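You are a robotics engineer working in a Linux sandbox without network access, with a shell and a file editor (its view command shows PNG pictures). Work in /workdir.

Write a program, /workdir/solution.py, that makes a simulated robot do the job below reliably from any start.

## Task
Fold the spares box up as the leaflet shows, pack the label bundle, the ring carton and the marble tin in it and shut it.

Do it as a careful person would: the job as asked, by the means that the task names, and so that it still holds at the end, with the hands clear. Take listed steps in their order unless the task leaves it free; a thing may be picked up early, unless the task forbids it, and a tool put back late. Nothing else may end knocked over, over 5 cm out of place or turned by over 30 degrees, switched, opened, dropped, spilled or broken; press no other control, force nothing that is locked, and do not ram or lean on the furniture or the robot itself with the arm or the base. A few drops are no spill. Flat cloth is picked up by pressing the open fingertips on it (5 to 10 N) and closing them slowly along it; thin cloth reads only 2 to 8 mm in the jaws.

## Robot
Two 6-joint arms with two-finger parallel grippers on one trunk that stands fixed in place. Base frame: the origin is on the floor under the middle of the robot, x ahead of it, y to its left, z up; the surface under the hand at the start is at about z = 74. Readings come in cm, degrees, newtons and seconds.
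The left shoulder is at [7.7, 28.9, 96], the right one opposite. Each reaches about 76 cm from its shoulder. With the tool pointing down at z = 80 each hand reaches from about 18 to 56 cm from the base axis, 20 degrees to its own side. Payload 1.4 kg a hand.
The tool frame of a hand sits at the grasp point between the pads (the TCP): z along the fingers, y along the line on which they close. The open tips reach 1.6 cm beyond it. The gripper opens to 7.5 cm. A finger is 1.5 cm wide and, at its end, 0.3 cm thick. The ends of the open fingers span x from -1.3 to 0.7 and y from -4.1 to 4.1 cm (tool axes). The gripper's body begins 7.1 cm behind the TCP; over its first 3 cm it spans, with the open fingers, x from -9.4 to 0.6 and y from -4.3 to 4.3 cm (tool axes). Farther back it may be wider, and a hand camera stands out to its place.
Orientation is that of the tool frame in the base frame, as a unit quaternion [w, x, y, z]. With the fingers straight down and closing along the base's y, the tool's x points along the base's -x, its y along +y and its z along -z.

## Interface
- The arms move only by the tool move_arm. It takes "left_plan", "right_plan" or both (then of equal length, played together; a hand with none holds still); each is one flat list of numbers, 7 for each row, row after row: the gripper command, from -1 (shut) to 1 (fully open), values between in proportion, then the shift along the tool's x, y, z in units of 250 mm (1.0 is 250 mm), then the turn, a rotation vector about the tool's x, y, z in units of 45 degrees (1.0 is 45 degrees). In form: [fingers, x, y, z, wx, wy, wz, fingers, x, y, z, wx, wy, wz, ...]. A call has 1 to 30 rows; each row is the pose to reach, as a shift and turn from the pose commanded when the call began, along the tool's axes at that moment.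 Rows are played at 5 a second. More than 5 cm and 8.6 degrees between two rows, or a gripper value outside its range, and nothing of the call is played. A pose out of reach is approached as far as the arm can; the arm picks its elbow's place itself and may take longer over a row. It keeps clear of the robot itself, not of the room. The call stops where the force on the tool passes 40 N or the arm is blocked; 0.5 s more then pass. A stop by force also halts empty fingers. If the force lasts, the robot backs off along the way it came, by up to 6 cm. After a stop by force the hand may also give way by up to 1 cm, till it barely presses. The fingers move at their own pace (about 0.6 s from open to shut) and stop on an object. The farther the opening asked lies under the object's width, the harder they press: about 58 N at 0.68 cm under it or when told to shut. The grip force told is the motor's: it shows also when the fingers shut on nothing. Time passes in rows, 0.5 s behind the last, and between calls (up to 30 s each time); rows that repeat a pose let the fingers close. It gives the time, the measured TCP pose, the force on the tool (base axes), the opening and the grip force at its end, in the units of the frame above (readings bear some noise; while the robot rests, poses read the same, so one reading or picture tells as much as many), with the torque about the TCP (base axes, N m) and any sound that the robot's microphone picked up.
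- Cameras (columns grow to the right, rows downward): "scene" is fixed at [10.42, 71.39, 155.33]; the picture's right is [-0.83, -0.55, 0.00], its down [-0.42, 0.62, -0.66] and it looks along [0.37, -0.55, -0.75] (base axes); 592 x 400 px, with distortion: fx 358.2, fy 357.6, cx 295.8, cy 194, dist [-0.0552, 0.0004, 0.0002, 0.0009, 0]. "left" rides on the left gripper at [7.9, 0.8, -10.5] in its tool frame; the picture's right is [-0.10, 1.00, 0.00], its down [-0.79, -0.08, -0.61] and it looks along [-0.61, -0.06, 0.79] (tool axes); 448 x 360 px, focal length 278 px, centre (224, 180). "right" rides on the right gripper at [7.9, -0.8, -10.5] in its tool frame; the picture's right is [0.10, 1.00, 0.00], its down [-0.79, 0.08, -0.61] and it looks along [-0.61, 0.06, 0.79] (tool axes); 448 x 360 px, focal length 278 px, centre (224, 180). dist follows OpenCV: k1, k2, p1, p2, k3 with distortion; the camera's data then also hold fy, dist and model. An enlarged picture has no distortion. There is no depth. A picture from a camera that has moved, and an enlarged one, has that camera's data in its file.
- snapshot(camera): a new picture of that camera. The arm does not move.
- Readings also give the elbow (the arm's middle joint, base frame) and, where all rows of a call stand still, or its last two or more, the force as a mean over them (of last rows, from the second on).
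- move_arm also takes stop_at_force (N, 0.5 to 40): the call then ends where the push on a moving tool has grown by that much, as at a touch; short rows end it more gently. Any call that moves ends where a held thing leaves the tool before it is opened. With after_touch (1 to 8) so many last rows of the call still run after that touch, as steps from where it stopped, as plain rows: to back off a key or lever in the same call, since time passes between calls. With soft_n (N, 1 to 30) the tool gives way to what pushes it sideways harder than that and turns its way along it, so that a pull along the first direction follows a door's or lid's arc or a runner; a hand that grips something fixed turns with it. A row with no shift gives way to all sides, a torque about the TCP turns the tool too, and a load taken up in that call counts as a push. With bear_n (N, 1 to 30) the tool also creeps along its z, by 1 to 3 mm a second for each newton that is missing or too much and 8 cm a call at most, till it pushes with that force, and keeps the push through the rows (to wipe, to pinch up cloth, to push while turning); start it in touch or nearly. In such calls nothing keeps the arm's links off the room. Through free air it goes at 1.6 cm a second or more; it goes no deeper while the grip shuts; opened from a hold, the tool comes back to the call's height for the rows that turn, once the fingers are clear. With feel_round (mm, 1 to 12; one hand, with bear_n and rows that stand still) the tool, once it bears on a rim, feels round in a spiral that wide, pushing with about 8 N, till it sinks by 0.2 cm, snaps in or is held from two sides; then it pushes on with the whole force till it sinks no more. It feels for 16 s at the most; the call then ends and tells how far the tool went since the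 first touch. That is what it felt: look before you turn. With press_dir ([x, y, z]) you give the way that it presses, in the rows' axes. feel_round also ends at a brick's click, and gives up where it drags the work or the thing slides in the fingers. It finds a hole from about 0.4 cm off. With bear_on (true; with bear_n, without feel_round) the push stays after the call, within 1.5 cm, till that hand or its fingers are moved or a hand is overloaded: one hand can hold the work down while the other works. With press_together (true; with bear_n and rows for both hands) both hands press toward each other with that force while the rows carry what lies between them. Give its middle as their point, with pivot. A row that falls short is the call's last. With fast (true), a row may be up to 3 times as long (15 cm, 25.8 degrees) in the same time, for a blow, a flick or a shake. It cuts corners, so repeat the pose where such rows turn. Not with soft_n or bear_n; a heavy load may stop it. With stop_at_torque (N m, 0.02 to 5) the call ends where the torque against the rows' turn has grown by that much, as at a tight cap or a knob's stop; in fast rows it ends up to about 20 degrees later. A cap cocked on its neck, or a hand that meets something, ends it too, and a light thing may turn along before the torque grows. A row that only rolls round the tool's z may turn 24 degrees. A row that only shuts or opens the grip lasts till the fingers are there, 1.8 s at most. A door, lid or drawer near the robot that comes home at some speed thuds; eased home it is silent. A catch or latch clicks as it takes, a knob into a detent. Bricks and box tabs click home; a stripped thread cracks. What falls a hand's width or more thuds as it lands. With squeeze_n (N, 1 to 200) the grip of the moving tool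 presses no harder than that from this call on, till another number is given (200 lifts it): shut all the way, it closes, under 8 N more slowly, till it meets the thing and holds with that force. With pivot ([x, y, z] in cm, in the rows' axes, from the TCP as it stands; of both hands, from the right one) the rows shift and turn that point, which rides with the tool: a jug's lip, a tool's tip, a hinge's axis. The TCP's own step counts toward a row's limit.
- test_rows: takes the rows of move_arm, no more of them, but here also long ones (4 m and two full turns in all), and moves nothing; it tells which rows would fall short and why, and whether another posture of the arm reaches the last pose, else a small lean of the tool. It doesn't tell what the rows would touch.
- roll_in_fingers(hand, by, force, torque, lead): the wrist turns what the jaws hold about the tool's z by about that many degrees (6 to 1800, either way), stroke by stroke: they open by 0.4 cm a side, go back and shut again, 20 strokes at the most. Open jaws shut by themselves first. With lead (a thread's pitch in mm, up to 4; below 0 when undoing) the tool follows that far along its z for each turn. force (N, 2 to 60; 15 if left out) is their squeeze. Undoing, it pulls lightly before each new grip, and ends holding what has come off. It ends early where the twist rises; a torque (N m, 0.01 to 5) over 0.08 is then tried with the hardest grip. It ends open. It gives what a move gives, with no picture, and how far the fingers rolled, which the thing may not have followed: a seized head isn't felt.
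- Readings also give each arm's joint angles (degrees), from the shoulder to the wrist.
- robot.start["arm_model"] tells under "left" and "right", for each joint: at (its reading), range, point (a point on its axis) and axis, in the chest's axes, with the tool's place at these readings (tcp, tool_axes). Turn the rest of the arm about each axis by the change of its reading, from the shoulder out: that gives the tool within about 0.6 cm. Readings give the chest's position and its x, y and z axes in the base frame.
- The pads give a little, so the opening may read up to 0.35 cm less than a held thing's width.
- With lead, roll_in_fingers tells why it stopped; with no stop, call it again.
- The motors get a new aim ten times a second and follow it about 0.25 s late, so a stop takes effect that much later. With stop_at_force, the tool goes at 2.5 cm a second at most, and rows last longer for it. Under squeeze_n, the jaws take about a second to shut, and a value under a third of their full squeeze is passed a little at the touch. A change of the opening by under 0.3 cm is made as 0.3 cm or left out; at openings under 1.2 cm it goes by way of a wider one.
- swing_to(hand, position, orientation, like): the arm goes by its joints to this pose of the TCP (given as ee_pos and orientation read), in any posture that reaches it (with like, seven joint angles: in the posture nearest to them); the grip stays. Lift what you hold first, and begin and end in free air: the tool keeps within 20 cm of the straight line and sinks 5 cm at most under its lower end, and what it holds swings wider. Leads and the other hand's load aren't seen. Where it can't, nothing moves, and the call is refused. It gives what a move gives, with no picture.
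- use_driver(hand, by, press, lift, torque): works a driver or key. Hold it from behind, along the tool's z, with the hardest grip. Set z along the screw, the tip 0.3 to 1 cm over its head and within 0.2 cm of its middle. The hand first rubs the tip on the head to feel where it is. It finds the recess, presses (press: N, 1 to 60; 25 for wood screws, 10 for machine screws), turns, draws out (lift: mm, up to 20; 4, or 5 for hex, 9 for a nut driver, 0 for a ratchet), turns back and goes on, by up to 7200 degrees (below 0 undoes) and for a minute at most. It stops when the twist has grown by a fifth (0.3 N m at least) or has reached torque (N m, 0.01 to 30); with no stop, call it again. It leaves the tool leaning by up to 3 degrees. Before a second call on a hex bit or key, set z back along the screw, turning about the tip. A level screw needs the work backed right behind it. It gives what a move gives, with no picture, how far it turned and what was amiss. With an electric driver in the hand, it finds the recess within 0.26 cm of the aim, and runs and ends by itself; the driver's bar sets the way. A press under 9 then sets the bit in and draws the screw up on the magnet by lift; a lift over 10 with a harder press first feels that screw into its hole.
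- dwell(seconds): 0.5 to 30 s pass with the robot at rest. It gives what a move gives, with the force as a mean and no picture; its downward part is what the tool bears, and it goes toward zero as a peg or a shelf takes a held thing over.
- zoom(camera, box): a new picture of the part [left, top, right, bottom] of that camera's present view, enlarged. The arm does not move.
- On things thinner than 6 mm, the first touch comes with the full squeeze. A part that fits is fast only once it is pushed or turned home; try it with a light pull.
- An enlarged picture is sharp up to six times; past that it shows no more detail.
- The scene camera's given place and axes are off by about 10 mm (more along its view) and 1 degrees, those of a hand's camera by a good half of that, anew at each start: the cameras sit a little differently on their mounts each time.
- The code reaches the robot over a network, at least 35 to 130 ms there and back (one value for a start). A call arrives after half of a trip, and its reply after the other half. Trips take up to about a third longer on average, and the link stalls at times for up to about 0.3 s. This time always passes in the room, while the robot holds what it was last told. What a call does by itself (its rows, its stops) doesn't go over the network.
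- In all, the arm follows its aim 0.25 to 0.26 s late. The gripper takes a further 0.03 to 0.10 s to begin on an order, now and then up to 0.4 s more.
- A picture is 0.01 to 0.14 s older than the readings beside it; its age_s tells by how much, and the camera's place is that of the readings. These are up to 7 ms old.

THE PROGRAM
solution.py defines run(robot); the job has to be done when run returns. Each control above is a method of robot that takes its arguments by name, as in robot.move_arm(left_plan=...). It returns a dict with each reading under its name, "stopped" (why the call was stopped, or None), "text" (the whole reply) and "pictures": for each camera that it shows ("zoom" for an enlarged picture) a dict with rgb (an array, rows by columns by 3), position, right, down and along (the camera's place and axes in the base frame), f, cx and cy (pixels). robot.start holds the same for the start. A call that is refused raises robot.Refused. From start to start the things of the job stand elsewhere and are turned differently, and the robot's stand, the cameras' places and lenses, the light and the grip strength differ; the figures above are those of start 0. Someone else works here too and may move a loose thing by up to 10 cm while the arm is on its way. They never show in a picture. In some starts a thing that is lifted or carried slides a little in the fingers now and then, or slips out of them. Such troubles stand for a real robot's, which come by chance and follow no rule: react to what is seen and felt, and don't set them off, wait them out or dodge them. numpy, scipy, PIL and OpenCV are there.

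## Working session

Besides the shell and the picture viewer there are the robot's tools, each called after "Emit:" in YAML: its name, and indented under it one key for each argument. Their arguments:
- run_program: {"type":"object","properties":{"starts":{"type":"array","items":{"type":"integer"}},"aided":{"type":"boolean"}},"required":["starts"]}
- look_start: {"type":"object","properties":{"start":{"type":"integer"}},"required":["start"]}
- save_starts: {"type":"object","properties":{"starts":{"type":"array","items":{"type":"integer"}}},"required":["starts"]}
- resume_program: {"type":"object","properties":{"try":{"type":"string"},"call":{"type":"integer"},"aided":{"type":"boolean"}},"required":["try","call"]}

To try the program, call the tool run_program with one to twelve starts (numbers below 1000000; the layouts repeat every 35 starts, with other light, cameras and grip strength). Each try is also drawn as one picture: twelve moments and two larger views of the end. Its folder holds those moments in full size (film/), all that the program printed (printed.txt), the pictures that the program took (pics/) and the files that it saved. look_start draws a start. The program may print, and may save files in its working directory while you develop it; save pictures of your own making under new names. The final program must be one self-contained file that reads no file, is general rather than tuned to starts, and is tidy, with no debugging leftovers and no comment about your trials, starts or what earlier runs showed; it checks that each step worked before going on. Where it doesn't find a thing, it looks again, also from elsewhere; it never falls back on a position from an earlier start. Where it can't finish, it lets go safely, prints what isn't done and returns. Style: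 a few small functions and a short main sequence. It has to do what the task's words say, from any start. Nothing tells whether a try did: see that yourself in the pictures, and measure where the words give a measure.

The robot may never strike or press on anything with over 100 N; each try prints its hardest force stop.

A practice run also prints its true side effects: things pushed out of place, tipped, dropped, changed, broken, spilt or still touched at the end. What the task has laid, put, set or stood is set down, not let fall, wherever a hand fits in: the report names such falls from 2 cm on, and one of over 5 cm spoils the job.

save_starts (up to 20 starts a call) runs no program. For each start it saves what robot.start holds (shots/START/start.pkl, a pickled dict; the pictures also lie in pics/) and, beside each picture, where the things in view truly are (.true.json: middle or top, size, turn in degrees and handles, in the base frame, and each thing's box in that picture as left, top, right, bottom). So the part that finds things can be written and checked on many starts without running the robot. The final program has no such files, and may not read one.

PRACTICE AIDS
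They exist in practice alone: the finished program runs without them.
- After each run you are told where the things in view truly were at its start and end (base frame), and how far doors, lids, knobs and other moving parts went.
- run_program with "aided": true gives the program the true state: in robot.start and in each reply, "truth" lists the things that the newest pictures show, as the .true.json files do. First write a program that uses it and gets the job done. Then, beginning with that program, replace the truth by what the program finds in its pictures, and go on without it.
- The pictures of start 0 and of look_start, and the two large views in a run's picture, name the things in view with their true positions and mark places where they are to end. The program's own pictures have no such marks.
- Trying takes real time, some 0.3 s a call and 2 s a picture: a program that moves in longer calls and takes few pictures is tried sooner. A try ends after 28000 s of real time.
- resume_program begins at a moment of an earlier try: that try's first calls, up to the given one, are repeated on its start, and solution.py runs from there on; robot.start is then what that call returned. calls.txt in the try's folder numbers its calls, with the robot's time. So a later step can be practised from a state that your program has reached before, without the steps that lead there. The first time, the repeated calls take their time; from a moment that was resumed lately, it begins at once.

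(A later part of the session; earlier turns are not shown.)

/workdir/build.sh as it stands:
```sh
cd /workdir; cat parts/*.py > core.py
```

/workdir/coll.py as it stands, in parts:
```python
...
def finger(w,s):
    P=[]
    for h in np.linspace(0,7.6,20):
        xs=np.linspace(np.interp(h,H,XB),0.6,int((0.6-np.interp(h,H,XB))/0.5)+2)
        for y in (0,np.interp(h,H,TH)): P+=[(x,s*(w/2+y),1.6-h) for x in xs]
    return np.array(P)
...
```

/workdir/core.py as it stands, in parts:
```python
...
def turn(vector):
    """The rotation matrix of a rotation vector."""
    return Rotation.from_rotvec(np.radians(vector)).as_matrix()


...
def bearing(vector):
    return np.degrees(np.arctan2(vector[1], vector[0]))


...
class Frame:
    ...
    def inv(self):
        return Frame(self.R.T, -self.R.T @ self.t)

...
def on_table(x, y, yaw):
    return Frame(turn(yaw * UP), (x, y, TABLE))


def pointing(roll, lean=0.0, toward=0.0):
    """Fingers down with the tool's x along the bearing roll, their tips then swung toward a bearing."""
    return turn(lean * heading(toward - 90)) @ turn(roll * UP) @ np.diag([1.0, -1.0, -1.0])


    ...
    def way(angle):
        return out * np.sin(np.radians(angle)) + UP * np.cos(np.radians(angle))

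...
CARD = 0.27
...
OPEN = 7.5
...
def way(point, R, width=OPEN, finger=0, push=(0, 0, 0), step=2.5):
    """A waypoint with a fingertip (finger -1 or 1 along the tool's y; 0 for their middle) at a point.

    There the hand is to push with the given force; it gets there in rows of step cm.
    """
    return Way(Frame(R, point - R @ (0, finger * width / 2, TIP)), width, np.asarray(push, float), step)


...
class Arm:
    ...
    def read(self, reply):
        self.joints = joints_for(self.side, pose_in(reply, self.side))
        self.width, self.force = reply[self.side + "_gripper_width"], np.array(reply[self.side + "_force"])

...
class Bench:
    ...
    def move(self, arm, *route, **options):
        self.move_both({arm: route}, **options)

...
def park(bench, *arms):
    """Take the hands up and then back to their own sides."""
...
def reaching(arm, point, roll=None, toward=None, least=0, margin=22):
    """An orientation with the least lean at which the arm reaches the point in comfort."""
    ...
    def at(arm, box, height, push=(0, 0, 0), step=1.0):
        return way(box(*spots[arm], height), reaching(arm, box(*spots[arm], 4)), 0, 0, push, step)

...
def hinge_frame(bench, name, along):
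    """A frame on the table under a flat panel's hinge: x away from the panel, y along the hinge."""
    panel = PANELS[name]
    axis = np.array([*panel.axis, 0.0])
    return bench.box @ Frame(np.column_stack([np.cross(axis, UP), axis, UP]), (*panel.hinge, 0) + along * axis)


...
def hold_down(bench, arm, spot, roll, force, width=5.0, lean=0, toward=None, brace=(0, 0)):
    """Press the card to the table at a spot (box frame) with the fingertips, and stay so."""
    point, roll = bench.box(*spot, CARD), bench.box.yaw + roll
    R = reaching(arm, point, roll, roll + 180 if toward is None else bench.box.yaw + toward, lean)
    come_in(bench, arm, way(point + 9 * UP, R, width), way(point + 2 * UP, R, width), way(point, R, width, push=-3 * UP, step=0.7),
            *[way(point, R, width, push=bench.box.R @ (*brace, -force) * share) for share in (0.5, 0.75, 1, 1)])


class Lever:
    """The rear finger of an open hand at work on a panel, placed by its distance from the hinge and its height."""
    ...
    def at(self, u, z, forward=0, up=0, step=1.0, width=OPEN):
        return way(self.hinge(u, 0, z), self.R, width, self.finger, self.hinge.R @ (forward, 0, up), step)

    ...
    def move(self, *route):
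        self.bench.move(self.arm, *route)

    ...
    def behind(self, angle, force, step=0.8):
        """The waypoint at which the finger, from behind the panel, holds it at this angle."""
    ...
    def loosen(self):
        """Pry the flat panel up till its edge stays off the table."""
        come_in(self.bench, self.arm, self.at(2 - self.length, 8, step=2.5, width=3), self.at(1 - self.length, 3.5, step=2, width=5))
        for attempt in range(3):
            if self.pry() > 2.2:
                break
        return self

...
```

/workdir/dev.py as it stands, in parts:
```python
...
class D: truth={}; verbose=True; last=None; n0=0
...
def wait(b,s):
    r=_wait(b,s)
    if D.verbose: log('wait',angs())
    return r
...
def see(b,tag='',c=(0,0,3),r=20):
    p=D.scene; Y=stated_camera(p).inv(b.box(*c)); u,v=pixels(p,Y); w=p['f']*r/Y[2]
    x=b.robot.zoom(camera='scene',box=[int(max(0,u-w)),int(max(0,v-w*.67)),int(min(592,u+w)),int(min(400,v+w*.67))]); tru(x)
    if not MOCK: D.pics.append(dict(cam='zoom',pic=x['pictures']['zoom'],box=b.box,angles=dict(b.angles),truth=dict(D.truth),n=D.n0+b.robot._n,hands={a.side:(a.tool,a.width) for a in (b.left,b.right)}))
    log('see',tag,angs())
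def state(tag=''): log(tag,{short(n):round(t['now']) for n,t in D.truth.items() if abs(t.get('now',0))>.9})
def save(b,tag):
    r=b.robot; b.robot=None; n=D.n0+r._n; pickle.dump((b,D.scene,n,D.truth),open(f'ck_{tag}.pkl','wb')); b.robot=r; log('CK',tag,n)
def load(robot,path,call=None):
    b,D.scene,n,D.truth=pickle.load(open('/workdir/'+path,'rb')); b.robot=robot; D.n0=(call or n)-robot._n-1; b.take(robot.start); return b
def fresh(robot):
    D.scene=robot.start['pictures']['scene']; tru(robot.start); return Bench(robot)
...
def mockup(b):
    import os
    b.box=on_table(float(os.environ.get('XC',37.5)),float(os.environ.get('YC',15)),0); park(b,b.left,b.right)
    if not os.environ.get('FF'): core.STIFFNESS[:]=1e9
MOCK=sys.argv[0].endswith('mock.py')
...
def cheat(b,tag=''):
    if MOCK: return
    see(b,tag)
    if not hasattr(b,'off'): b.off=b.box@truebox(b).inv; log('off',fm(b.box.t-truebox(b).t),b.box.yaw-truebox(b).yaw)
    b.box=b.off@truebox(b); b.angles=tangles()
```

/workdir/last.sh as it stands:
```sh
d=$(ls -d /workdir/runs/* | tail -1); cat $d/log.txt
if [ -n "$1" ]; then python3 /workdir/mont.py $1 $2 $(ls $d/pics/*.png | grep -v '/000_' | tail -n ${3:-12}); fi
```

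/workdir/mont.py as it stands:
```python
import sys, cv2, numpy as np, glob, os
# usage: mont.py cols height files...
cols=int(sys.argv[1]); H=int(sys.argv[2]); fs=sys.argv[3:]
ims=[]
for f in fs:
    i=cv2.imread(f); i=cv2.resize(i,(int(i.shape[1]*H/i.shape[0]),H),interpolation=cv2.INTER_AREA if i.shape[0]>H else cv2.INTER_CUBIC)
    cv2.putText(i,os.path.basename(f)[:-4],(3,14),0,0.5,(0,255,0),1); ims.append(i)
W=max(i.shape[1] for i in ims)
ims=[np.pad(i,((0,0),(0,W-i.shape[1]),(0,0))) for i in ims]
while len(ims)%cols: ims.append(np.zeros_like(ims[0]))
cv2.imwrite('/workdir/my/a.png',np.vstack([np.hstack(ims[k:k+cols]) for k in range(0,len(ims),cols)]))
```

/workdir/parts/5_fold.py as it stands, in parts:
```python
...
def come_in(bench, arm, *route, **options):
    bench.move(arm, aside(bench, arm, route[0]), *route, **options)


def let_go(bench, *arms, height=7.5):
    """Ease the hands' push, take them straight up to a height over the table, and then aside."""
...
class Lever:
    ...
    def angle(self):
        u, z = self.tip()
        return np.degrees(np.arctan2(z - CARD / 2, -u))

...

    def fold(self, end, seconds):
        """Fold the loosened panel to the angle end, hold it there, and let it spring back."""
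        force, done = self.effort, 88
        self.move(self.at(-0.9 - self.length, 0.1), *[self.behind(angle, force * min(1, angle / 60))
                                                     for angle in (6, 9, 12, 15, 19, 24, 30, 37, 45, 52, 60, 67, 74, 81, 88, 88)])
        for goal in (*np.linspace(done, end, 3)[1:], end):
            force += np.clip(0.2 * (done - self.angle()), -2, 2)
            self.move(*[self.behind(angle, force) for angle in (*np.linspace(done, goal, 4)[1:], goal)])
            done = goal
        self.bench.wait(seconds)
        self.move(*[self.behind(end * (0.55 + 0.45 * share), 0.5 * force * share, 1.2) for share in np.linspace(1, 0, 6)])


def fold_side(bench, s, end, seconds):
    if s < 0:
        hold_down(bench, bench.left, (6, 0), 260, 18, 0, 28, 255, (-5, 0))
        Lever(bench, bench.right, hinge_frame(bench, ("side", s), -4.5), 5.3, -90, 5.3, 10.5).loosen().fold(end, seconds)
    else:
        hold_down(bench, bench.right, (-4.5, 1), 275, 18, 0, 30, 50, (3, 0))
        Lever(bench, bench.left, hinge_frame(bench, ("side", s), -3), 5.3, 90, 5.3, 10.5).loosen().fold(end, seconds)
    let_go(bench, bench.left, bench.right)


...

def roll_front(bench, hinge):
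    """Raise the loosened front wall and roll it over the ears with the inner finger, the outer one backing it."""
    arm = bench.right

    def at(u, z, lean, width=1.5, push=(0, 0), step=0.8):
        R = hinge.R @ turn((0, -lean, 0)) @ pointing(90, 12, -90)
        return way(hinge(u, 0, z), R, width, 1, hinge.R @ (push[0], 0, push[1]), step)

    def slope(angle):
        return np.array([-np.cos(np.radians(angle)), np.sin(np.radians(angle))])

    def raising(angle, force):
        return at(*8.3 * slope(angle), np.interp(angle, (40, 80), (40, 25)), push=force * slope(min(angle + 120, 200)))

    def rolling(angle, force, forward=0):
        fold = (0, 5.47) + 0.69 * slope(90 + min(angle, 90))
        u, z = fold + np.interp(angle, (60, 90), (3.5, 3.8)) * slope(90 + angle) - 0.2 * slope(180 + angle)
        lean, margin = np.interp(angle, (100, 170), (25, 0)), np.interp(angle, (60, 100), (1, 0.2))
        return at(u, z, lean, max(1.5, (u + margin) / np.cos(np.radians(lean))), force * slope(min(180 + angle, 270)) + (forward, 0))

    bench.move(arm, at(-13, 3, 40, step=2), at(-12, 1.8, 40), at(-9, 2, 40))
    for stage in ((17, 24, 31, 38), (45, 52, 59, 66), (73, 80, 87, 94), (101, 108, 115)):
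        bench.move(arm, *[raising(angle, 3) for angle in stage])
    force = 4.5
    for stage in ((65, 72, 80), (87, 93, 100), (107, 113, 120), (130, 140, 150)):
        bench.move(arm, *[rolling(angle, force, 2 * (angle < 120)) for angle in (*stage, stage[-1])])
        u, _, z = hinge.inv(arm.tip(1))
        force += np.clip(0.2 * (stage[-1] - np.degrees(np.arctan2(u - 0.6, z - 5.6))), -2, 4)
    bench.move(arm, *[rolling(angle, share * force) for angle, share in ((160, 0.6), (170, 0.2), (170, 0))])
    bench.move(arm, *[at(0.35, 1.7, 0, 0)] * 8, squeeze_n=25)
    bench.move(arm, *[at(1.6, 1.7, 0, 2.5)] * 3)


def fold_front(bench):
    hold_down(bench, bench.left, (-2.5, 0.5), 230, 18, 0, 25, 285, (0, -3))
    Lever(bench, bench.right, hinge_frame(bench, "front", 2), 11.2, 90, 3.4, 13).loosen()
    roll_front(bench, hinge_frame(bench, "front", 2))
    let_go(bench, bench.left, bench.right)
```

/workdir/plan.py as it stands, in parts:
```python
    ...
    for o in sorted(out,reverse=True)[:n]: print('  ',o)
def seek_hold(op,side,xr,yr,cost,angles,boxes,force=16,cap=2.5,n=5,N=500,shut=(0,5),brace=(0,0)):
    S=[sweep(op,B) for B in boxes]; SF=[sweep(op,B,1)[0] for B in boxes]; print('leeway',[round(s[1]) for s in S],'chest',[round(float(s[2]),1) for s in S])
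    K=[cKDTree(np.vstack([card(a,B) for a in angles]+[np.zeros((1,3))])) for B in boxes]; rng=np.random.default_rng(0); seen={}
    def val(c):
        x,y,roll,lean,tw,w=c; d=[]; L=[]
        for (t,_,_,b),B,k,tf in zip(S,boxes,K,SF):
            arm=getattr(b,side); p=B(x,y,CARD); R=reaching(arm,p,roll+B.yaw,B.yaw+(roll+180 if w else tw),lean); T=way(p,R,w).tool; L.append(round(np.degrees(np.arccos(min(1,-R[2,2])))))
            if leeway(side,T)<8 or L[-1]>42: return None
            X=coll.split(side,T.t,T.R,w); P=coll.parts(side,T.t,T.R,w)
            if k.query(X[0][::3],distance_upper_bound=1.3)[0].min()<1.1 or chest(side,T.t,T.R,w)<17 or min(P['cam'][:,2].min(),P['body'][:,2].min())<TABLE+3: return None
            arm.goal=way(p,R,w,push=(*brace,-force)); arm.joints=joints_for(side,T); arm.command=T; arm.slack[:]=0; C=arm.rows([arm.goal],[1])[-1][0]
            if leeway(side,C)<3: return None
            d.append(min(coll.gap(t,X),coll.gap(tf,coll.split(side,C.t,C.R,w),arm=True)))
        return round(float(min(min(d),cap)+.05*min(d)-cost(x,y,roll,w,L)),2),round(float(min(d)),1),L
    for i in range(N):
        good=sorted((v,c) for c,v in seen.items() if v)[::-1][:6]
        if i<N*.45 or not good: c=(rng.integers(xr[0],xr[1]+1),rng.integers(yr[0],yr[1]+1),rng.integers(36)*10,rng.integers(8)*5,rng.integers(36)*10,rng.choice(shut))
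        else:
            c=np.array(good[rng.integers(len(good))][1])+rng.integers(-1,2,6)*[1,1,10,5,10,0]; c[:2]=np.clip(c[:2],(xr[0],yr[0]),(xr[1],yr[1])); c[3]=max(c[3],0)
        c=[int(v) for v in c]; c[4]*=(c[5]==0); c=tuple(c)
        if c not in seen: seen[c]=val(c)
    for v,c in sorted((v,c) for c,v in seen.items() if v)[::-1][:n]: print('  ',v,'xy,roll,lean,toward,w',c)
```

View /workdir/my/a.png

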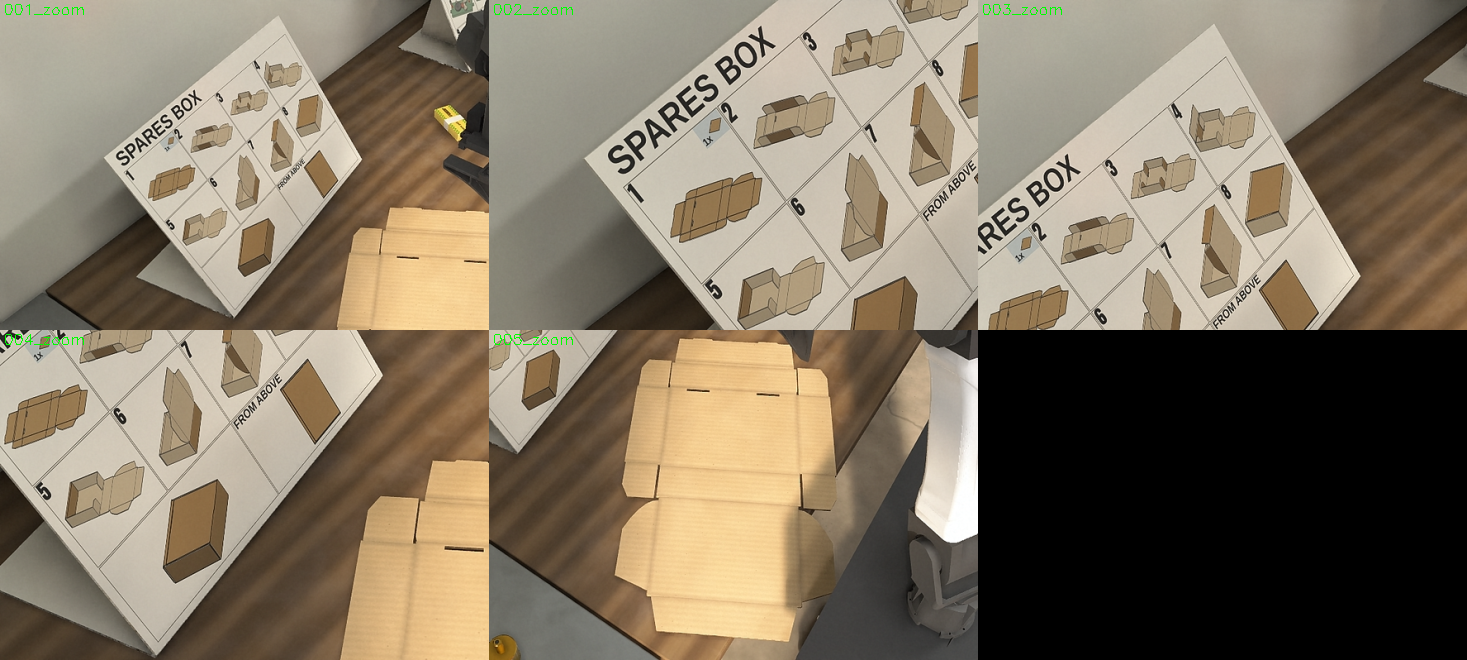

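```bash
cd /workdir; cat > solution.py <<'E'
import sys; sys.path.insert(0,'/workdir')
from dev import *
@guard
def run(robot):
    if MOCK: b=fresh(robot); mockup(b); D.verbose=False
    else: b=load(robot,'runs/056_start17/ck_ears.pkl',109); D.now=D.truth
    hold_down(b, b.left, (-2.5, 0.5), 230, 18, 0, 25, 285, (0, -3))
    L=Lever(b, b.right, hinge_frame(b, "front", 2), 11.2, 90, 3.4, 13).loosen()
    save(b,'loose')
    L=Lever(b, b.right, hinge_frame(b, "top", 2), 5.9, 90, 4.5, 13)
    L.move(L.at(-7,1.5))
    for st in ((30,40,50,60),(70,80,90),(100,110,120),(130,140,150),(160,170,175,175),(178,178)):
        L.move(*[L.behind(a,5) for a in st])
    L.move(*[L.behind(178,10)]*3); see(b)
    L.move(*[L.behind(a,0,1.2) for a in (170,150,130,110,90,80)]); b.wait(1); see(b)
    state(); save(b,'hook')
E
FF=1 python3 mock.py 17
```

```text
start 17 calls 21
```

Emit:
resume_program:
  try: "runs/056_start17"
  call: 109
  aided: true

```text
start 17: the program ran to its end; ended at 278 s after 20 calls; force stops 0; side effects: sp box is still touched; picture: runs/059_start17/film.png
truly, at the start (base frame, cm): spares box middle [37.7, 15.2, 74.1], turned -9.0 degrees; label bundle middle [38.2, -11.5, 74.9], turned -142.0 degrees; spares box inside top [37.8, 15.3, 74.3], turned -9.0 degrees; ring carton middle [27.7, -28.0, 75.0], turned -120.0 degrees; marble tin middle [27.5, -10.7, 75.0], turned -42.0 degrees; spares box back wall middle [39.4, 25.6, 74.1], turned to 0.0 degrees (shut 90.0, open 0.0); spares box left side middle [25.1, 17.2, 74.1], turned to 0.0 degrees (shut 90.0, open 0.0); spares box front wall middle [36.1, 4.7, 74.1], turned to -0.0 degrees (shut 90.0, open 0.0); spares box left back ear middle [26.7, 27.5, 74.1], turned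 to 0.0 degrees (shut 90.0, open 0.0); spares box wall top middle [35.6, 1.8, 74.1], turned to -0.0 degrees (shut 90.0, open 0.0); spares box right side middle [50.4, 13.2, 74.1], turned to 0.0 degrees (shut 90.0, open 0.0); spares box left front ear middle [23.4, 6.8, 74.1], turned to -0.0 degrees (shut 90.0, open 0.0); spares box inner wall middle [35.1, -1.1, 74.1], turned to 0.0 degrees (shut 90.0, open 0.0); spares box right back ear middle [52.0, 23.6, 74.1], turned to 0.0 degrees (shut 90.0, open 0.0); spares box right front ear middle [48.7, 2.8, 74.1], turned to -0.0 degrees (shut 90.0, open 0.0); spares box lid middle [40.9, 35.6, 74.1], turned to 0.0 degrees (shut 90.0, open 0.0)
truly, at the end (base frame, cm): spares box middle [38.5, 14.3, 74.1], turned 2.0 degrees; label bundle middle [38.2, -11.5, 74.9], turned -142.0 degrees; spares box inside top [38.5, 14.5, 74.3], turned 2.0 degrees; ring carton middle [27.7, -28.0, 75.0], turned -120.0 degrees; marble tin middle [27.5, -10.7, 75.0], turned -42.0 degrees; spares box wall top middle [38.9, 1.4, 74.3], turned to 154.8 degrees (shut 90.0, open 0.0); spares box inner wall middle [38.8, 4.3, 74.5], turned to 23.7 degrees (shut 90.0, open 0.0); spares box front wall middle [38.9, 3.7, 74.1], turned to -0.0 degrees (shut 90.0, open 0.0); spares box left front ear middle [30.5, 6.0, 77.6], turned to 82.6 degrees (shut 90.0, open 0.0); spares box left side middle [27.5, 13.9, 76.7], turned to 71.5 degrees (shut 90.0, open 0.0); spares box left back ear middle [30.0, 21.9, 77.6], turned to 82.4 degrees (shut 90.0, open 0.0); spares box back wall middle [38.1, 24.9, 74.1], turned to 0.0 degrees (shut 90.0, open 0.0); spares box right front ear middle [46.6, 8.0, 77.3], turned to 108.9 degrees (shut 90.0, open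 0.0); spares box right back ear middle [46.0, 22.4, 77.3], turned to 84.8 degrees (shut 90.0, open 0.0); spares box right side middle [49.1, 14.7, 76.8], turned to 79.3 degrees (shut 90.0, open 0.0); spares box lid middle [37.7, 34.9, 74.1], turned to -0.0 degrees (shut 90.0, open 0.0)
truly, parts that move: spares box back wall turns from 90 (shut) to 0 (open) degrees: 0 at the start, 0 to 0 on the way, 0 at the end; spares box left side turns from 90 (shut) to 0 (open) degrees: 0 at the start, 0 to 77.6 on the way, 71.5 at the end; spares box front wall turns from 90 (shut) to 0 (open) degrees: -0 at the start, -0 to 11 on the way, -0 at the end; spares box left back ear turns from 90 (shut) to 0 (open) degrees: 0 at the start, 0 to 82.4 on the way, 82.4 at the end; spares box wall top turns from 90 (shut) to 0 (open) degrees: -0 at the start, -0 to 156.9 on the way, 154.8 at the end; spares box right side turns from 90 (shut) to 0 (open) degrees: 0 at the start, 0 to 82.1 on the way, 79.3 at the end; spares box left front ear turns from 90 (shut) to 0 (open) degrees: -0 at the start, -0 to 106.5 on the way, 82.6 at the end; spares box inner wall turns from 90 (shut) to 0 (open) degrees: 0 at the start, 0 to 25.4 on the way, 23.7 at the end
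```

```bash
cd /workdir; ./last.sh 2 400 2; tail -1 $(ls -d runs/* | tail -1)/calls.txt | cut -c1-100
```

```text
109 come_in l -3.2,0.9,0.1 e-0.7,0.4,-0.2 F-2,5,25 w0.0 [38.4,14.4 2] ls=78 lbe=82 lfe=82 rfe=84 rbe=85 rs=82
110 come_in r -2.3,-15.7,3.5 e-0.3,-0.0,-0.3 F1,0,1 w5.0 [38.5,14.3 2] 
111 pry r -2.5,-16.8,0.2 e-0.5,-0.4,-0.4 F-0,1,7 w7.5 
112 pry r -2.6,-14.8,0.3 e-0.6,0.3,0.1 F-4,-14,5 w7.5 
113 pry r -2.5,-13.8,4.3 e-0.5,0.5,0.5 F-2,-12,1 w7.5 iw=14 wt=15 fw=7
114 pry r -1.9,-6.8,7.6 e0.1,6.2,1.6 F-0,-0,-1 w7.5 fw=-0 wt=26 iw=1
115 pry r -1.9,-7.7,4.9 e0.1,-0.1,-0.2 F-4,-4,0 w7.5 
116 pry r -2.3,-16.3,3.0 e-0.3,-0.2,-0.1 F3,2,-1 w7.5 
CK loose 116
117 run r -2.1,-16.8,1.8 e-0.1,-0.3,-0.2 F-0,1,2 w7.5 
118 run r -1.7,-12.0,5.3 e0.3,1.1,0.9 F0,-3,-2 w5.8 iw=11 wt=54 fw=7
119 run r -1.8,-11.1,5.6 e0.2,0.8,0.5 F-3,-6,1 w3.1 iw=14 wt=74 fw=11
120 run r -1.8,-8.9,4.4 e0.2,0.6,-0.2 F-3,-7,2 w3.0 fw=7 wt=109
121 run r -1.9,-7.6,2.2 e0.1,0.0,-0.7 F-3,-5,4 w3.0 iw=12 fw=-0 lfe=90 wt=143 rfe=90
122 run r -1.9,-7.2,1.1 e0.1,-0.3,0.1 F-3,-5,7 w3.0 lfe=103 wt=157 rfe=104
123 run r -1.9,-7.2,0.9 e0.1,-0.3,0.2 F2,1,10 w3.0 iw=17 lfe=106 rfe=108
124 run r -1.9,-7.3,0.4 e0.1,-0.3,-0.3 F-2,-5,12 w3.0 iw=25 wt=155 lfe=83 rfe=110
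see  
126 run r -2.0,-12.4,4.9 e-0.0,0.1,-0.1 F3,2,-1 w3.5 iw=24 ls=72 rs=79
wait 
see  
 {'ls': 72, 'lbe': 82, 'wt': 155, 'rs': 79, 'lfe': 83, 'iw': 24, 'rbe': 85, 'rfe': 109}
CK hook 128
129 278.2 s zoom
```

```bash
cd /workdir; cat t7.py; python3 - <<'E'
import re
s=open('parts/5_fold.py').read()
old=s[s.index('    def fold(self, end, seconds):'):s.index('def fold_side')]
new='''    def fold(self, end, seconds):
        """Fold the loosened panel to the angle end, hold it there, and let it spring back."""
        force, done = self.effort, min(88, end - 15)
        angles = [angle for angle in (6, 9, 12, 15, 19, 24, 30, 37, 45, 52, 60, 67, 74, 81) if angle < done]
        self.move(self.at(-0.9 - self.length, 0.1), *[self.behind(angle, force * min(1, angle / 60)) for angle in (*angles, done, done)])
        for goal in (*np.linspace(done, end, 3)[1:], end):
            force += np.clip(0.2 * (done - self.angle()), -2, 2)
            self.move(*[self.behind(angle, force) for angle in (*np.linspace(done, goal, 4)[1:], goal)])
            done = goal
        self.bench.wait(seconds)
        self.move(*[self.behind(end * (0.55 + 0.45 * share), 0.5 * force * share, 1.2) for share in np.linspace(1, 0, 6)])


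'''
s=s.replace(old,new); open('parts/5_fold.py','w').write(s)
s=open('plan.py').read()
s=s.replace("shut=(0,5),brace=(0,0)):","shut=(0,5),brace=(0,0),ok=None):").replace("            arm.goal=way(p,R,w,push=(*brace,-force))","            if ok and not ok(B.inv(X[0])): return None\n            arm.goal=way(p,R,w,push=(*brace,-force))").replace("p=B(x,y,CARD); R=reaching(arm,p,roll+B.yaw,B.yaw+(roll+180 if w else tw),lean)","p=B(x,y+DY[0],CARD); R=reaching(arm,p,roll+B.yaw,B.yaw+(roll+180 if w else tw),lean)")
s=s.replace("def seek_hold","DY=[0]\ndef seek_hold")
open('plan.py','w').write(s)
E
sh build.sh
cat > t7.py <<'E'
from plan import *
boxes=[on_table(37.5,11,0),on_table(38,15,0)]
A={('side',-1):80,('side',1):80,**{('ear',s,e):84 for s in(-1,1) for e in (-1,1)}}
DY[0]=0.3
def ok(X):
    X=X[(X[:,2]<5.5)&(abs(X[:,0])<10)]; return np.all(X[:,1]>-13.92-0.2*X[:,2]-0.35)
for al,xr in ((8,(2,9)),(5.6,(2,9)),(-8,(-9,-2)),(-5.6,(-9,-2))):
    print('right at x',-al)
    op=lambda b:Lever(b,b.right,hinge_frame(b,'inner',al),5.3,90,4.8,10.5).loosen().fold(75,1)
    seek_hold(op,'left',xr,(-14,-14),lambda x,y,r,w,L:0.02*max(L),[A],boxes,16,N=700,shut=(0,),ok=ok,n=4)
E
time python3 t7.py
```

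```text
from plan import *
B=[on_table(38,y,0) for y in (11,15,18)]
A=[{('side',-1):a,('side',1):a,**{('ear',s,e):80 for s in (-1,1) for e in (-1,1)}} for a in (80,90)]
def op(b): Lever(b,b.right,hinge_frame(b,'front',2),11.2,90,1.4).fold(88,.5,27); roll_front(b)
seek_hold(op,'left',(-3,3),(-1,4),lambda x,y,r,w,L:0.02*max(L)+0.3*y,A,B,force=18,N=1500,n=5,brace=(0,-4))
right at x -8
leeway [47, 44] chest [18.9, 19.4]
   (-1.83, -1.4, [20, 20]) xy,roll,lean,toward,w (9, -14, 190, 20, 280, 0)
   (-1.89, -1.4, [20, 20]) xy,roll,lean,toward,w (9, -14, 180, 20, 270, 0)
   (-1.9, -1.4, [20, 20]) xy,roll,lean,toward,w (8, -14, 190, 20, 270, 0)
   (-1.92, -1.4, [20, 20]) xy,roll,lean,toward,w (8, -14, 180, 20, 270, 0)
right at x -5.6
leeway [44, 41] chest [21.3, 21.9]
   (-2.06, -1.9, [5, 5]) xy,roll,lean,toward,w (9, -14, 220, 5, 300, 0)
   (-2.08, -1.9, [5, 5]) xy,roll,lean,toward,w (9, -14, 210, 5, 310, 0)
   (-2.08, -1.9, [5, 5]) xy,roll,lean,toward,w (8, -14, 210, 5, 310, 0)
   (-2.09, -1.9, [5, 5]) xy,roll,lean,toward,w (9, -14, 220, 5, 310, 0)
right at x 8
[36. 73. 27. 69. 13. 36.] [ 7.6 -8.7  7.9]leeway [22, 6] chest [35.0, 35.6]
   (2.34, 2.7, [15, 15]) xy,roll,lean,toward,w (-9, -14, 20, 15, 310, 0)
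   (1.84, 1.9, [10, 10]) xy,roll,lean,toward,w (-9, -14, 20, 10, 300, 0)
   (1.66, 1.8, [10, 10]) xy,roll,lean,toward,w (-9, -14, 20, 10, 310, 0)
   (1.63, 1.7, [10, 10]) xy,roll,lean,toward,w (-9, -14, 20, 10, 290, 0)
right at x 5.6
leeway [29, 23] chest [32.6, 33.1]
   (-2.04, -1.9, [0, 0]) xy,roll,lean,toward,w (-3, -14, 230, 0, 280, 0)
   (-2.04, -1.9, [0, 0]) xy,roll,lean,toward,w (-3, -14, 230, 0, 270, 0)
   (-2.05, -2.0, [0, 0]) xy,roll,lean,toward,w (-6, -14, 230, 0, 270, 0)
   (-2.05, -2.0, [0, 0]) xy,roll,lean,toward,w (-6, -14, 230, 0, 260, 0)
real	0m18.392s
user	0m18.263s
sys	0m0.168s
```

```bash
cd /workdir; python3 - <<'E'
s=open('parts/5_fold.py').read()
s=s[:s.index('def roll_front')]+'''def slope(angle):
    """The direction (inward, up) of a panel that is folded by this angle."""
    return np.array([-np.cos(np.radians(angle)), np.sin(np.radians(angle))])


class Rim:
    """The right hand at work on the front wall and its rolled rim; places are (inward, up) from the wall's hinge."""

    def __init__(self, bench):
        self.bench, self.arm, self.hinge = bench, bench.right, hinge_frame(bench, "front", 2)

    def at(self, place, lean, width, finger=0, push=(0, 0), step=0.8):
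        R = self.hinge.R @ turn((0, -lean, 0)) @ pointing(90, 12, -90)
        return way(self.hinge(place[0], 0, place[1]), R, width, finger, self.hinge.R @ (push[0], 0, push[1]), step)

    def move(self, *route, **options):
        self.bench.move(self.arm, *route, **options)

    @staticmethod
    def on_inner(front, top, inner, length):
        return (0, CARD / 2) + 5.33 * slope(front) + 0.69 * slope(front + top) + length * slope(front + top + inner)

    def raise_wall(self):
        """Push the loosened wall up with the back of a finger."""
        def behind(angle, force):
            return self.at(8.3 * slope(angle), np.interp(angle, (40, 80), (40, 25)), 1.5, 1, force * slope(min(angle + 120, 200)))

        self.move(self.at((-13, 3), 40, 1.5, 1, step=2), self.at((-12, 1.8), 40, 1.5, 1), self.at((-9, 2), 40, 1.5, 1),
                  *[behind(angle, 3) for angle in (*range(17, 95, 7), 94)])
        self.move(*[behind(angle, 0) for angle in (85, 72, 60, 50)], self.at((-9, 9), 25, 1.5, 1, step=2))

    def crease_inner(self):
        """Pinch the inner wall and twist it while pressing down, so that its own crease gives and not the one below."""
        def holding(front, top, inner, share=0.0, width=0, length=2.7, step=0.8):
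            return self.at(self.on_inner(front, top, inner, length), 90 - front - top - inner, width, 0, share * np.array([-3, -13]), step)

        self.move(holding(43, 28, 0, 0, 6, 8, 2), holding(43, 28, 0, 0, 6))
        self.move(*[holding(43, 28, 0)] * 5, squeeze_n=35)
        self.move(holding(25, 35, 5, 0.4), holding(5, 40, 15, 0.9), holding(0, 42, 25, 1))
        for inner in (45, 65, 85):
            self.move(*[holding(0, 43, angle, 1) for angle in (inner - 10, inner, inner)])
        self.move(holding(0, 35, 55, 0.7), holding(30, 28, 42))
        self.move(*[holding(30, 28, 42, 0, 4)] * 3, holding(30, 28, 42, 0, 4, 7.5, 1.5))

    def roll(self):
        """Stand the wall up with the outer finger, and take the inner wall down over the ears with the inner one."""
        def standing(front, lean, width, force):
            return self.at((0, CARD / 2) + 4.3 * slope(front) - 0.15 * slope(front + 90), lean, width, -1, force * slope(front + 90))

        def rolling(front, top, inner, push):
            total = front + top + inner
            tip = self.on_inner(front, top, inner, 3.4) - 0.15 * slope(total + 90)
            height = min(4.3, tip[1])
            span = tip - (-0.15 - height / np.tan(np.radians(front)), height)
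            return self.at(tip, bearing(span), np.linalg.norm(span), 1, push)

        self.move(self.at((-8, 9), 30, OPEN, -1, step=2), self.at((-6.5, 3), 35, OPEN, -1, step=1.5), standing(20, 35, OPEN, 0))
        self.move(*[standing(front, lean, OPEN, 0.04 * front) for front, lean in ((35, 35), (50, 38), (65, 44), (78, 50), (85, 50))])
        self.move(*[standing(85, 50, width, 3.4) for width in (6.5, 5.5, 5.3)])
        for stage in (((32, 45, (3, -1)), (38, 55, (2, -2.5))), ((45, 65, (1, -4)), (52, 75, (0, -6))), ((65, 80, (0, -6)), (78, 80, (0, -6))),
                      ((88, 84, (0, -5)), (90, 88, (0, -3)))):
            self.move(*[rolling(np.interp(top, (50, 85), (85, 89)), top, inner, push) for top, inner, push in (*stage, stage[-1])])
        self.move(*[self.at((0.35, 1.9), 0, 0)] * 8, squeeze_n=25)
        self.move(*[self.at((0.35, 1.9), 0, 2.5)] * 3)


def fold_front(bench):
    hold_down(bench, bench.left, (-2.5, 3), 230, 18, 0, 28, 285, (0, -3))
    Lever(bench, bench.right, hinge_frame(bench, "front", 2), 11.2, 90, 3.4, 13).loosen()
    rim = Rim(bench)
    rim.raise_wall()
    rim.crease_inner()
    rim.roll()
    let_go(bench, bench.left, bench.right)
'''
open('parts/5_fold.py','w').write(s.replace("class Rim:","class Front:").replace("rim = Rim(bench)","front = Front(bench)").replace("    rim.","    front."))
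E
sh build.sh
cat > solution.py <<'E'
import sys; sys.path.insert(0,'/workdir')
from dev import *
@guard
def run(robot):
    if MOCK: b=fresh(robot); mockup(b); D.verbose=False
    else: b=load(robot,'runs/056_start17/ck_ears.pkl',109); D.now=D.truth
    hold_down(b, b.left, (-2.5, 3), 230, 18, 0, 28, 285, (0, -3))
    Lever(b, b.right, hinge_frame(b, "front", 2), 11.2, 90, 3.4, 13).loosen()
    f=Front(b); f.raise_wall(); see(b); save(b,'raised')
    f.crease_inner(); see(b); save(b,'creased')
    f.roll(); see(b)
    let_go(b,b.left,b.right); see(b)
    state(); save(b,'front')
E
FF=1 python3 mock.py 17;  python3 mock.py 17; YC=11 python3 mock.py 17; cat tmp/log.txt
```

```text
call 19 limit right 1.0 4 [35.  3. 74.] [ 54.  84.  26.  87. 115.  56.]
call 19 hands -0.2 10 body wrist
call 20 limit right 1.0 0 [35.  3. 71.] [ 55.  88.  23.  87. 116.  59.]
start 17 calls 34
call 19 limit right 1.0 4 [36.  5. 78.] [ 54.  80.  25.  87. 117.  56.]
call 19 hands -1.8 10 body wrist
call 19 table right 1.1 10 body
call 20 limit right 1.0 0 [36.  4. 75.] [ 55.  84.  23.  87. 119.  57.]
call 20 hands -0.2 0 body wrist
start 17 calls 34
call 19 limit right 1.0 7 [35. -0. 78.] [ 53.  73.  40.  87. 121.  55.]
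call 19 hands -1.3 10 body wrist
call 20 hands 0.5 0 wrist wrist
call 20 limit right 1.0 1 [37.  2. 79.] [ 53.  74.  35.  87. 120.  55.]
start 17 calls 34
1 park l -6.5,28.0,17.0 e0.0,0.0,0.0 F0,0,-0 w7.5 r -6.5,-45.0,17.0 e0.0,-0.0,0.0 F1,1,-0 w7.5 [37.7,15.2 -9] 
see  
CK raised 13
see  
CK creased 22
see  
see  
 {}
CK front 34
```

```bash
cd /workdir; python3 - <<'E'
s=open('parts/5_fold.py').read()
s=s.replace('''    def __init__(self, bench):
        self.bench, self.arm, self.hinge = bench, bench.right, hinge_frame(bench, "front", 2)
''','''    def __init__(self, bench, arm):
        self.bench, self.arm, self.hinge = bench, arm, hinge_frame(bench, "front", 2)
''')
s=s.replace("        self.move(holding(43, 28, 0, 0, 6, 8, 2), holding(43, 28, 0, 0, 6))\n        self.move(*[holding(43, 28, 0)] * 5, squeeze_n=35)\n        self.move(holding(25, 35, 5, 0.4), holding(5, 40, 15, 0.9), holding(0, 42, 25, 1))",
"        come_in(self.bench, self.arm, self.at((-6, 13), 8, 6, step=2), self.at((-5.1, 6.8), 8, 6))\n        self.move(*[self.at((-5.1, 6.8), 8, 0)] * 5, squeeze_n=35)\n        self.move(holding(25, 38, 15, 0.4), holding(5, 42, 30, 0.9), holding(0, 43, 35, 1))")
s=s.replace("for inner in (45, 65, 85):","for inner in (55, 70, 85):")
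s=s.replace("self.move(self.at((-8, 9), 30, OPEN, -1, step=2), self.at((-6.5, 3)","come_in(self.bench, self.arm, self.at((-8, 9), 30, OPEN, -1, step=2), self.at((-6.5, 3)")
s=s[:s.index('def fold_front(')]+'''def hold_floor(bench):
    hold_down(bench, bench.left, (-2.5, 1.5), 230, 18, 0, 25, 285, (0, -3))
'''
open('parts/5_fold.py','w').write(s)
E
sh build.sh
cat > solution.py <<'E'
import sys; sys.path.insert(0,'/workdir')
from dev import *
@guard
def run(robot):
    if MOCK: b=fresh(robot); mockup(b); D.verbose=False
    else: b=load(robot,'runs/056_start17/ck_ears.pkl',109); D.now=D.truth
    hold_floor(b)
    Lever(b, b.right, hinge_frame(b, "front", 2), 11.2, 90, 3.4, 13).loosen()
    Front(b,b.right).raise_wall(); let_go(b,b.left,b.right,height=11); park(b,b.right); cheat(b); save(b,'raised')
    Front(b,b.left).crease_inner(); let_go(b,b.left,height=11); cheat(b); save(b,'creased')
    hold_floor(b); Front(b,b.right).roll(); see(b)
    let_go(b,b.left,b.right); see(b)
    state(); save(b,'front')
E
FF=1 python3 mock.py 17;  python3 mock.py 17; YC=11 python3 mock.py 17; cat tmp/log.txt
```

```text
start 17 calls 37
start 17 calls 37
start 17 calls 37
1 park l -6.5,28.0,17.0 e0.0,0.0,0.0 F0,0,-0 w7.5 r -6.5,-45.0,17.0 e0.0,-0.0,0.0 F1,1,-0 w7.5 [37.7,15.2 -9] 
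CK raised 14
CK creased 24
see  
see  
 {}
CK front 37
```

Emit:
resume_program:
  try: "runs/056_start17"
  call: 109
  aided: true

```text
start 17: the program ran to its end; ended at 341 s after 38 calls; force stops 0; side effects: none; picture: runs/060_start17/film.png
truly, at the start (base frame, cm): spares box middle [37.7, 15.2, 74.1], turned -9.0 degrees; label bundle middle [38.2, -11.5, 74.9], turned -142.0 degrees; spares box inside top [37.8, 15.3, 74.3], turned -9.0 degrees; ring carton middle [27.7, -28.0, 75.0], turned -120.0 degrees; marble tin middle [27.5, -10.7, 75.0], turned -42.0 degrees; spares box back wall middle [39.4, 25.6, 74.1], turned to 0.0 degrees (shut 90.0, open 0.0); spares box left side middle [25.1, 17.2, 74.1], turned to 0.0 degrees (shut 90.0, open 0.0); spares box front wall middle [36.1, 4.7, 74.1], turned to -0.0 degrees (shut 90.0, open 0.0); spares box left back ear middle [26.7, 27.5, 74.1], turned to 0.0 degrees (shut 90.0, open 0.0); spares box wall top middle [35.6, 1.8, 74.1], turned to -0.0 degrees (shut 90.0, open 0.0); spares box right side middle [50.4, 13.2, 74.1], turned to 0.0 degrees (shut 90.0, open 0.0); spares box left front ear middle [23.4, 6.8, 74.1], turned to -0.0 degrees (shut 90.0, open 0.0); spares box inner wall middle [35.1, -1.1, 74.1], turned to 0.0 degrees (shut 90.0, open 0.0); spares box right back ear middle [52.0, 23.6, 74.1], turned to 0.0 degrees (shut 90.0, open 0.0); spares box right front ear middle [48.7, 2.8, 74.1], turned to -0.0 degrees (shut 90.0, open 0.0); spares box lid middle [40.9, 35.6, 74.1], turned to 0.0 degrees (shut 90.0, open 0.0)
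truly, at the end (base frame, cm): spares box middle [38.1, 15.6, 74.2], turned 1.0 degrees; label bundle middle [38.2, -11.5, 74.9], turned -142.0 degrees; spares box inside top [38.1, 15.8, 74.3], turned 1.0 degrees; ring carton middle [27.7, -28.0, 75.0], turned -120.0 degrees; marble tin middle [27.5, -10.7, 75.0], turned -42.0 degrees; spares box inner wall middle [38.2, 5.8, 81.3], turned to 7.5 degrees (shut 90.0, open 0.0); spares box wall top middle [38.2, 4.5, 78.6], turned to 58.1 degrees (shut 90.0, open 0.0); spares box left back ear middle [30.3, 23.5, 77.2], turned to 82.1 degrees (shut 90.0, open 0.0); spares box back wall middle [38.0, 26.2, 74.2], turned to 0.0 degrees (shut 90.0, open 0.0); spares box front wall middle [38.2, 6.1, 76.2], turned to 51.4 degrees (shut 90.0, open 0.0); spares box lid middle [37.9, 36.3, 74.1], turned to -0.0 degrees (shut 90.0, open 0.0); spares box left front ear middle [30.5, 7.6, 77.2], turned to 82.6 degrees (shut 90.0, open 0.0); spares box right back ear middle [45.6, 23.6, 77.2], turned to 84.5 degrees (shut 90.0, open 0.0); spares box left lid wing middle [26.1, 36.5, 74.2], turned to 0.0 degrees (shut 90.0, open 0.0); spares box left side middle [27.6, 15.5, 76.8], turned to 81.9 degrees (shut 90.0, open 0.0); spares box right lid wing middle [49.6, 36.7, 74.2], turned to 0.0 degrees (shut 90.0, open 0.0)
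truly, parts that move: spares box back wall turns from 90 (shut) to 0 (open) degrees: 0 at the start, -0.7 to 0 on the way, 0 at the end; spares box left side turns from 90 (shut) to 0 (open) degrees: 0 at the start, 0 to 89.2 on the way, 81.9 at the end; spares box front wall turns from 90 (shut) to 0 (open) degrees: -0 at the start, -0 to 91.9 on the way, 51.4 at the end; spares box left back ear turns from 90 (shut) to 0 (open) degrees: 0 at the start, 0 to 82.4 on the way, 82.1 at the end; spares box wall top turns from 90 (shut) to 0 (open) degrees: -0 at the start, -0 to 111.8 on the way, 58.1 at the end; spares box right side turns from 90 (shut) to 0 (open) degrees: 0 at the start, 0 to 89.2 on the way, 88.7 at the end; spares box left front ear turns from 90 (shut) to 0 (open) degrees: -0 at the start, -0 to 109.1 on the way, 82.6 at the end; spares box inner wall turns from 90 (shut) to 0 (open) degrees: 0 at the start, 0 to 18.3 on the way, 7.5 at the end
```

```bash
cd /workdir; ./last.sh 2 400 4; tail -1 $(ls -d runs/* | tail -1)/calls.txt | cut -c1-100
```

```text
109 come_in l -3.2,1.9,0.1 e-0.7,0.4,-0.2 F-2,4,24 w0.0 [38.5,14.4 2] lbe=82 ls=78 lfe=82 rbe=85 rfe=84 rs=82
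110 come_in r -2.3,-15.7,3.5 e-0.3,-0.0,-0.4 F-0,-0,1 w5.0 [38.5,14.3 2] 
111 pry r -2.5,-16.8,0.1 e-0.5,-0.3,-0.4 F1,0,7 w7.5 
112 pry r -2.6,-14.8,0.3 e-0.6,0.4,0.1 F-4,-13,5 w7.5 
113 pry r -2.5,-13.9,4.2 e-0.5,0.4,0.4 F-1,-12,1 w7.5 iw=14 wt=15 fw=6
114 pry r -1.7,-6.7,8.0 e0.3,6.3,2.0 F-1,-1,-1 w7.5 fw=-0 wt=25 iw=0
115 pry r -1.9,-7.6,4.8 e0.1,-0.1,-0.2 F-4,-5,-0 w7.5 
116 pry r -2.3,-16.2,3.0 e-0.3,-0.2,-0.1 F3,2,-1 w7.5 
118 raise_wal r -2.0,-7.9,7.8 e0.0,0.1,-0.2 F-2,-5,0 w1.5 iw=7 wt=42 fw=78 lfe=86 rfe=87 rs=81
119 raise_wal r -1.7,-17.1,8.8 e0.3,0.5,0.1 F-1,0,-2 w1.5 iw=3 wt=26 lfe=83 fw=37 rfe=84
120 let_go l -2.8,13.5,10.8 e0.1,0.1,-0.2 F-3,-0,0 w0.0 r -1.9,-17.4,10.7 e-0.1,-0.3,-0.3 F-0,-0,-3 w1.5 
121 park r -8.5,-47.8,16.7 e-0.4,-0.1,-0.3 F-3,0,-1 w7.5 
see  
CK raised 122
124 come_in l -2.1,-12.7,6.6 e-0.1,0.3,-0.2 F-0,-0,1 w6.0 
125 crease_in l -2.0,-12.8,6.5 e-0.0,0.2,-0.3 F0,0,0 w1.9 [38.5,14.6 2] fw=38
126 crease_in l -2.3,-14.7,3.2 e-0.3,-0.4,-0.1 F5,-2,12 w0.2 [38.5,14.2 2] iw=16 wt=60 fw=0
127 crease_in l -2.3,-13.4,3.3 e-0.3,0.0,0.0 F1,-0,12 w0.2 iw=18 wt=77
128 crease_in l -2.5,-12.3,3.2 e-0.5,0.3,0.1 F-0,3,14 w0.2 wt=93
129 crease_in l -2.5,-12.0,2.7 e-0.5,0.1,-0.0 F-1,5,16 w0.2 [38.7,13.5 2] iw=17 wt=112
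130 crease_in l -2.3,-12.2,5.6 e-0.3,0.2,-0.5 F2,-3,-1 w0.2 [38.4,14.5 2] iw=9 wt=67 fw=22
131 crease_in l -2.3,-11.7,10.7 e-0.3,-0.1,-0.1 F1,-0,-2 w4.0 iw=7 wt=58 fw=21
132 let_go l -1.5,14.0,10.9 e0.2,0.3,-0.1 F3,1,-0 w4.0 
see  
CK creased 133
134 come_in l -3.5,1.8,0.1 e-1.0,0.3,-0.2 F-1,6,25 w0.0 
135 come_in r -2.1,-9.6,3.0 e-0.1,-0.7,-0.6 F-3,-5,2 w7.5 fw=15
136 roll r -2.0,-6.7,6.7 e-0.0,-0.7,-0.6 F-3,-6,2 w7.5 fw=72 lfe=84 rfe=85
137 roll r -2.2,-6.8,6.4 e-0.2,-0.1,-0.0 F0,-2,2 w5.3 wt=55 fw=84 lfe=93 rfe=90 rs=80
138 roll r -2.0,-6.0,5.6 e-0.0,0.5,0.3 F-3,-5,5 w4.4 [38.4,14.4 2] wt=60 iw=11 fw=92 lfe=108 ls=81 rfe=104 rs=82
139 roll r -2.0,-5.9,5.4 e0.0,0.8,1.2 F-3,-4,11 w3.5 iw=13 wt=76 fw=91 lfe=109 ls=87 rs=87
140 roll r -1.8,-6.6,5.3 e0.2,0.4,2.7 F-2,1,21 w2.2 wt=82 iw=8 lfe=105 ls=88 rfe=103 rs=88
141 roll r -1.8,-7.1,5.3 e0.2,0.4,3.2 F-0,1,15 w1.1 wt=85 lfe=90 rfe=90
142 roll r -1.8,-7.2,5.3 e0.2,0.3,3.4 F-0,-2,16 w0.0 wt=90 iw=8 ls=89 rs=89
143 roll r -1.7,-6.8,5.3 e0.3,0.8,3.4 F-1,-1,16 w2.5 wt=91 fw=82 lfe=89 rfe=89
see  
145 let_go l -3.6,13.6,9.3 e-0.3,0.2,-0.2 F-3,-0,0 w0.0 r -2.1,-16.9,9.3 e-0.1,-0.0,-0.1 F1,2,-0 w2.5 [38.1,15.6 1] wt=58 fw=51 lfe=83 rfe=84 ls=82
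see  
 {'ls': 82, 'fw': 51, 'lbe': 82, 'wt': 58, 'rs': 89, 'lfe': 83, 'iw': 8, 'rbe': 84, 'rfe': 84}
CK front 146
147 340.7 s zoom
```

```bash
cd /workdir; grep -n zoom runs/060_start17/calls.txt | tail -5 | cut -c1-60; python3 - <<'E'
s=open('parts/5_fold.py').read()
a=s.index("        def rolling(front, top, inner, push):"); b=s.index("def hold_floor")
s=s[:a]+'''        def rolling(total, force, forward=0):
            inner = max(total - 180, 8)
            tip = self.on_inner(88, total - 88 - inner, inner, 4.0) - 0.15 * slope(total + 90)
            height = np.interp(total, (180, 215, 245, 270), (3.8, 2.5, 1.8, 1.5))
            span = tip - (-0.4, height)
            return self.at(tip, bearing(span), np.linalg.norm(span), 1, force * slope(np.interp(total, (230, 270), (270, 300))) + (forward, 0))

        come_in(self.bench, self.arm, self.at((-8, 9), 30, OPEN, -1, step=2), self.at((-6.5, 3), 35, OPEN, -1, step=1.5), standing(20, 35, OPEN, 0))
        self.move(*[standing(front, lean, OPEN, 0.04 * front) for front, lean in ((35, 35), (50, 38), (65, 44), (78, 52), (85, 52))])
        self.move(*[standing(85, 52, width, 3.4) for width in (6.8, 6.1, 6.1)])
        for stage in (((150, 0, 3), (160, 1.5, 2), (170, 3, 1)), ((180, 5, 0), (184, 6, 0)), ((175, 2, 1.5), (168, 1.5, 1.5)),
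                      ((180, 5, 0), (190, 8, 0), (197, 8, 0)), ((205, 8, 0), (215, 8, 0)), ((225, 7, 0), (235, 6, 0)), ((247, 5, 0), (260, 3, 0))):
            self.move(*[rolling(*step) for step in (*stage, stage[-1])])
        self.move(*[self.at((0.35, 1.7), 0, 0)] * 8, squeeze_n=25)
        self.move(*[self.at((0.35, 1.7), 0, 2.5)] * 3)


'''+s[b:]
open('parts/5_fold.py','w').write(s)
E
sh build.sh
cat > solution.py <<'E'
import sys; sys.path.insert(0,'/workdir')
from dev import *
@guard
def run(robot):
    if MOCK: b=fresh(robot); mockup(b); D.verbose=False
    else: b=load(robot,'runs/060_start17/ck_creased.pkl',134); D.now=D.truth
    hold_floor(b); Front(b,b.right).roll(); see(b)
    let_go(b,b.left,b.right); see(b)
    state(); save(b,'front')
E
FF=1 python3 mock.py 17;  python3 mock.py 17
```

```text
109:109 239.0 s zoom
123:123 279.7 s zoom
134:134 309.5 s zoom
145:145 336.7 s zoom
147:147 340.7 s zoom
start 17 calls 17
start 17 calls 17
```

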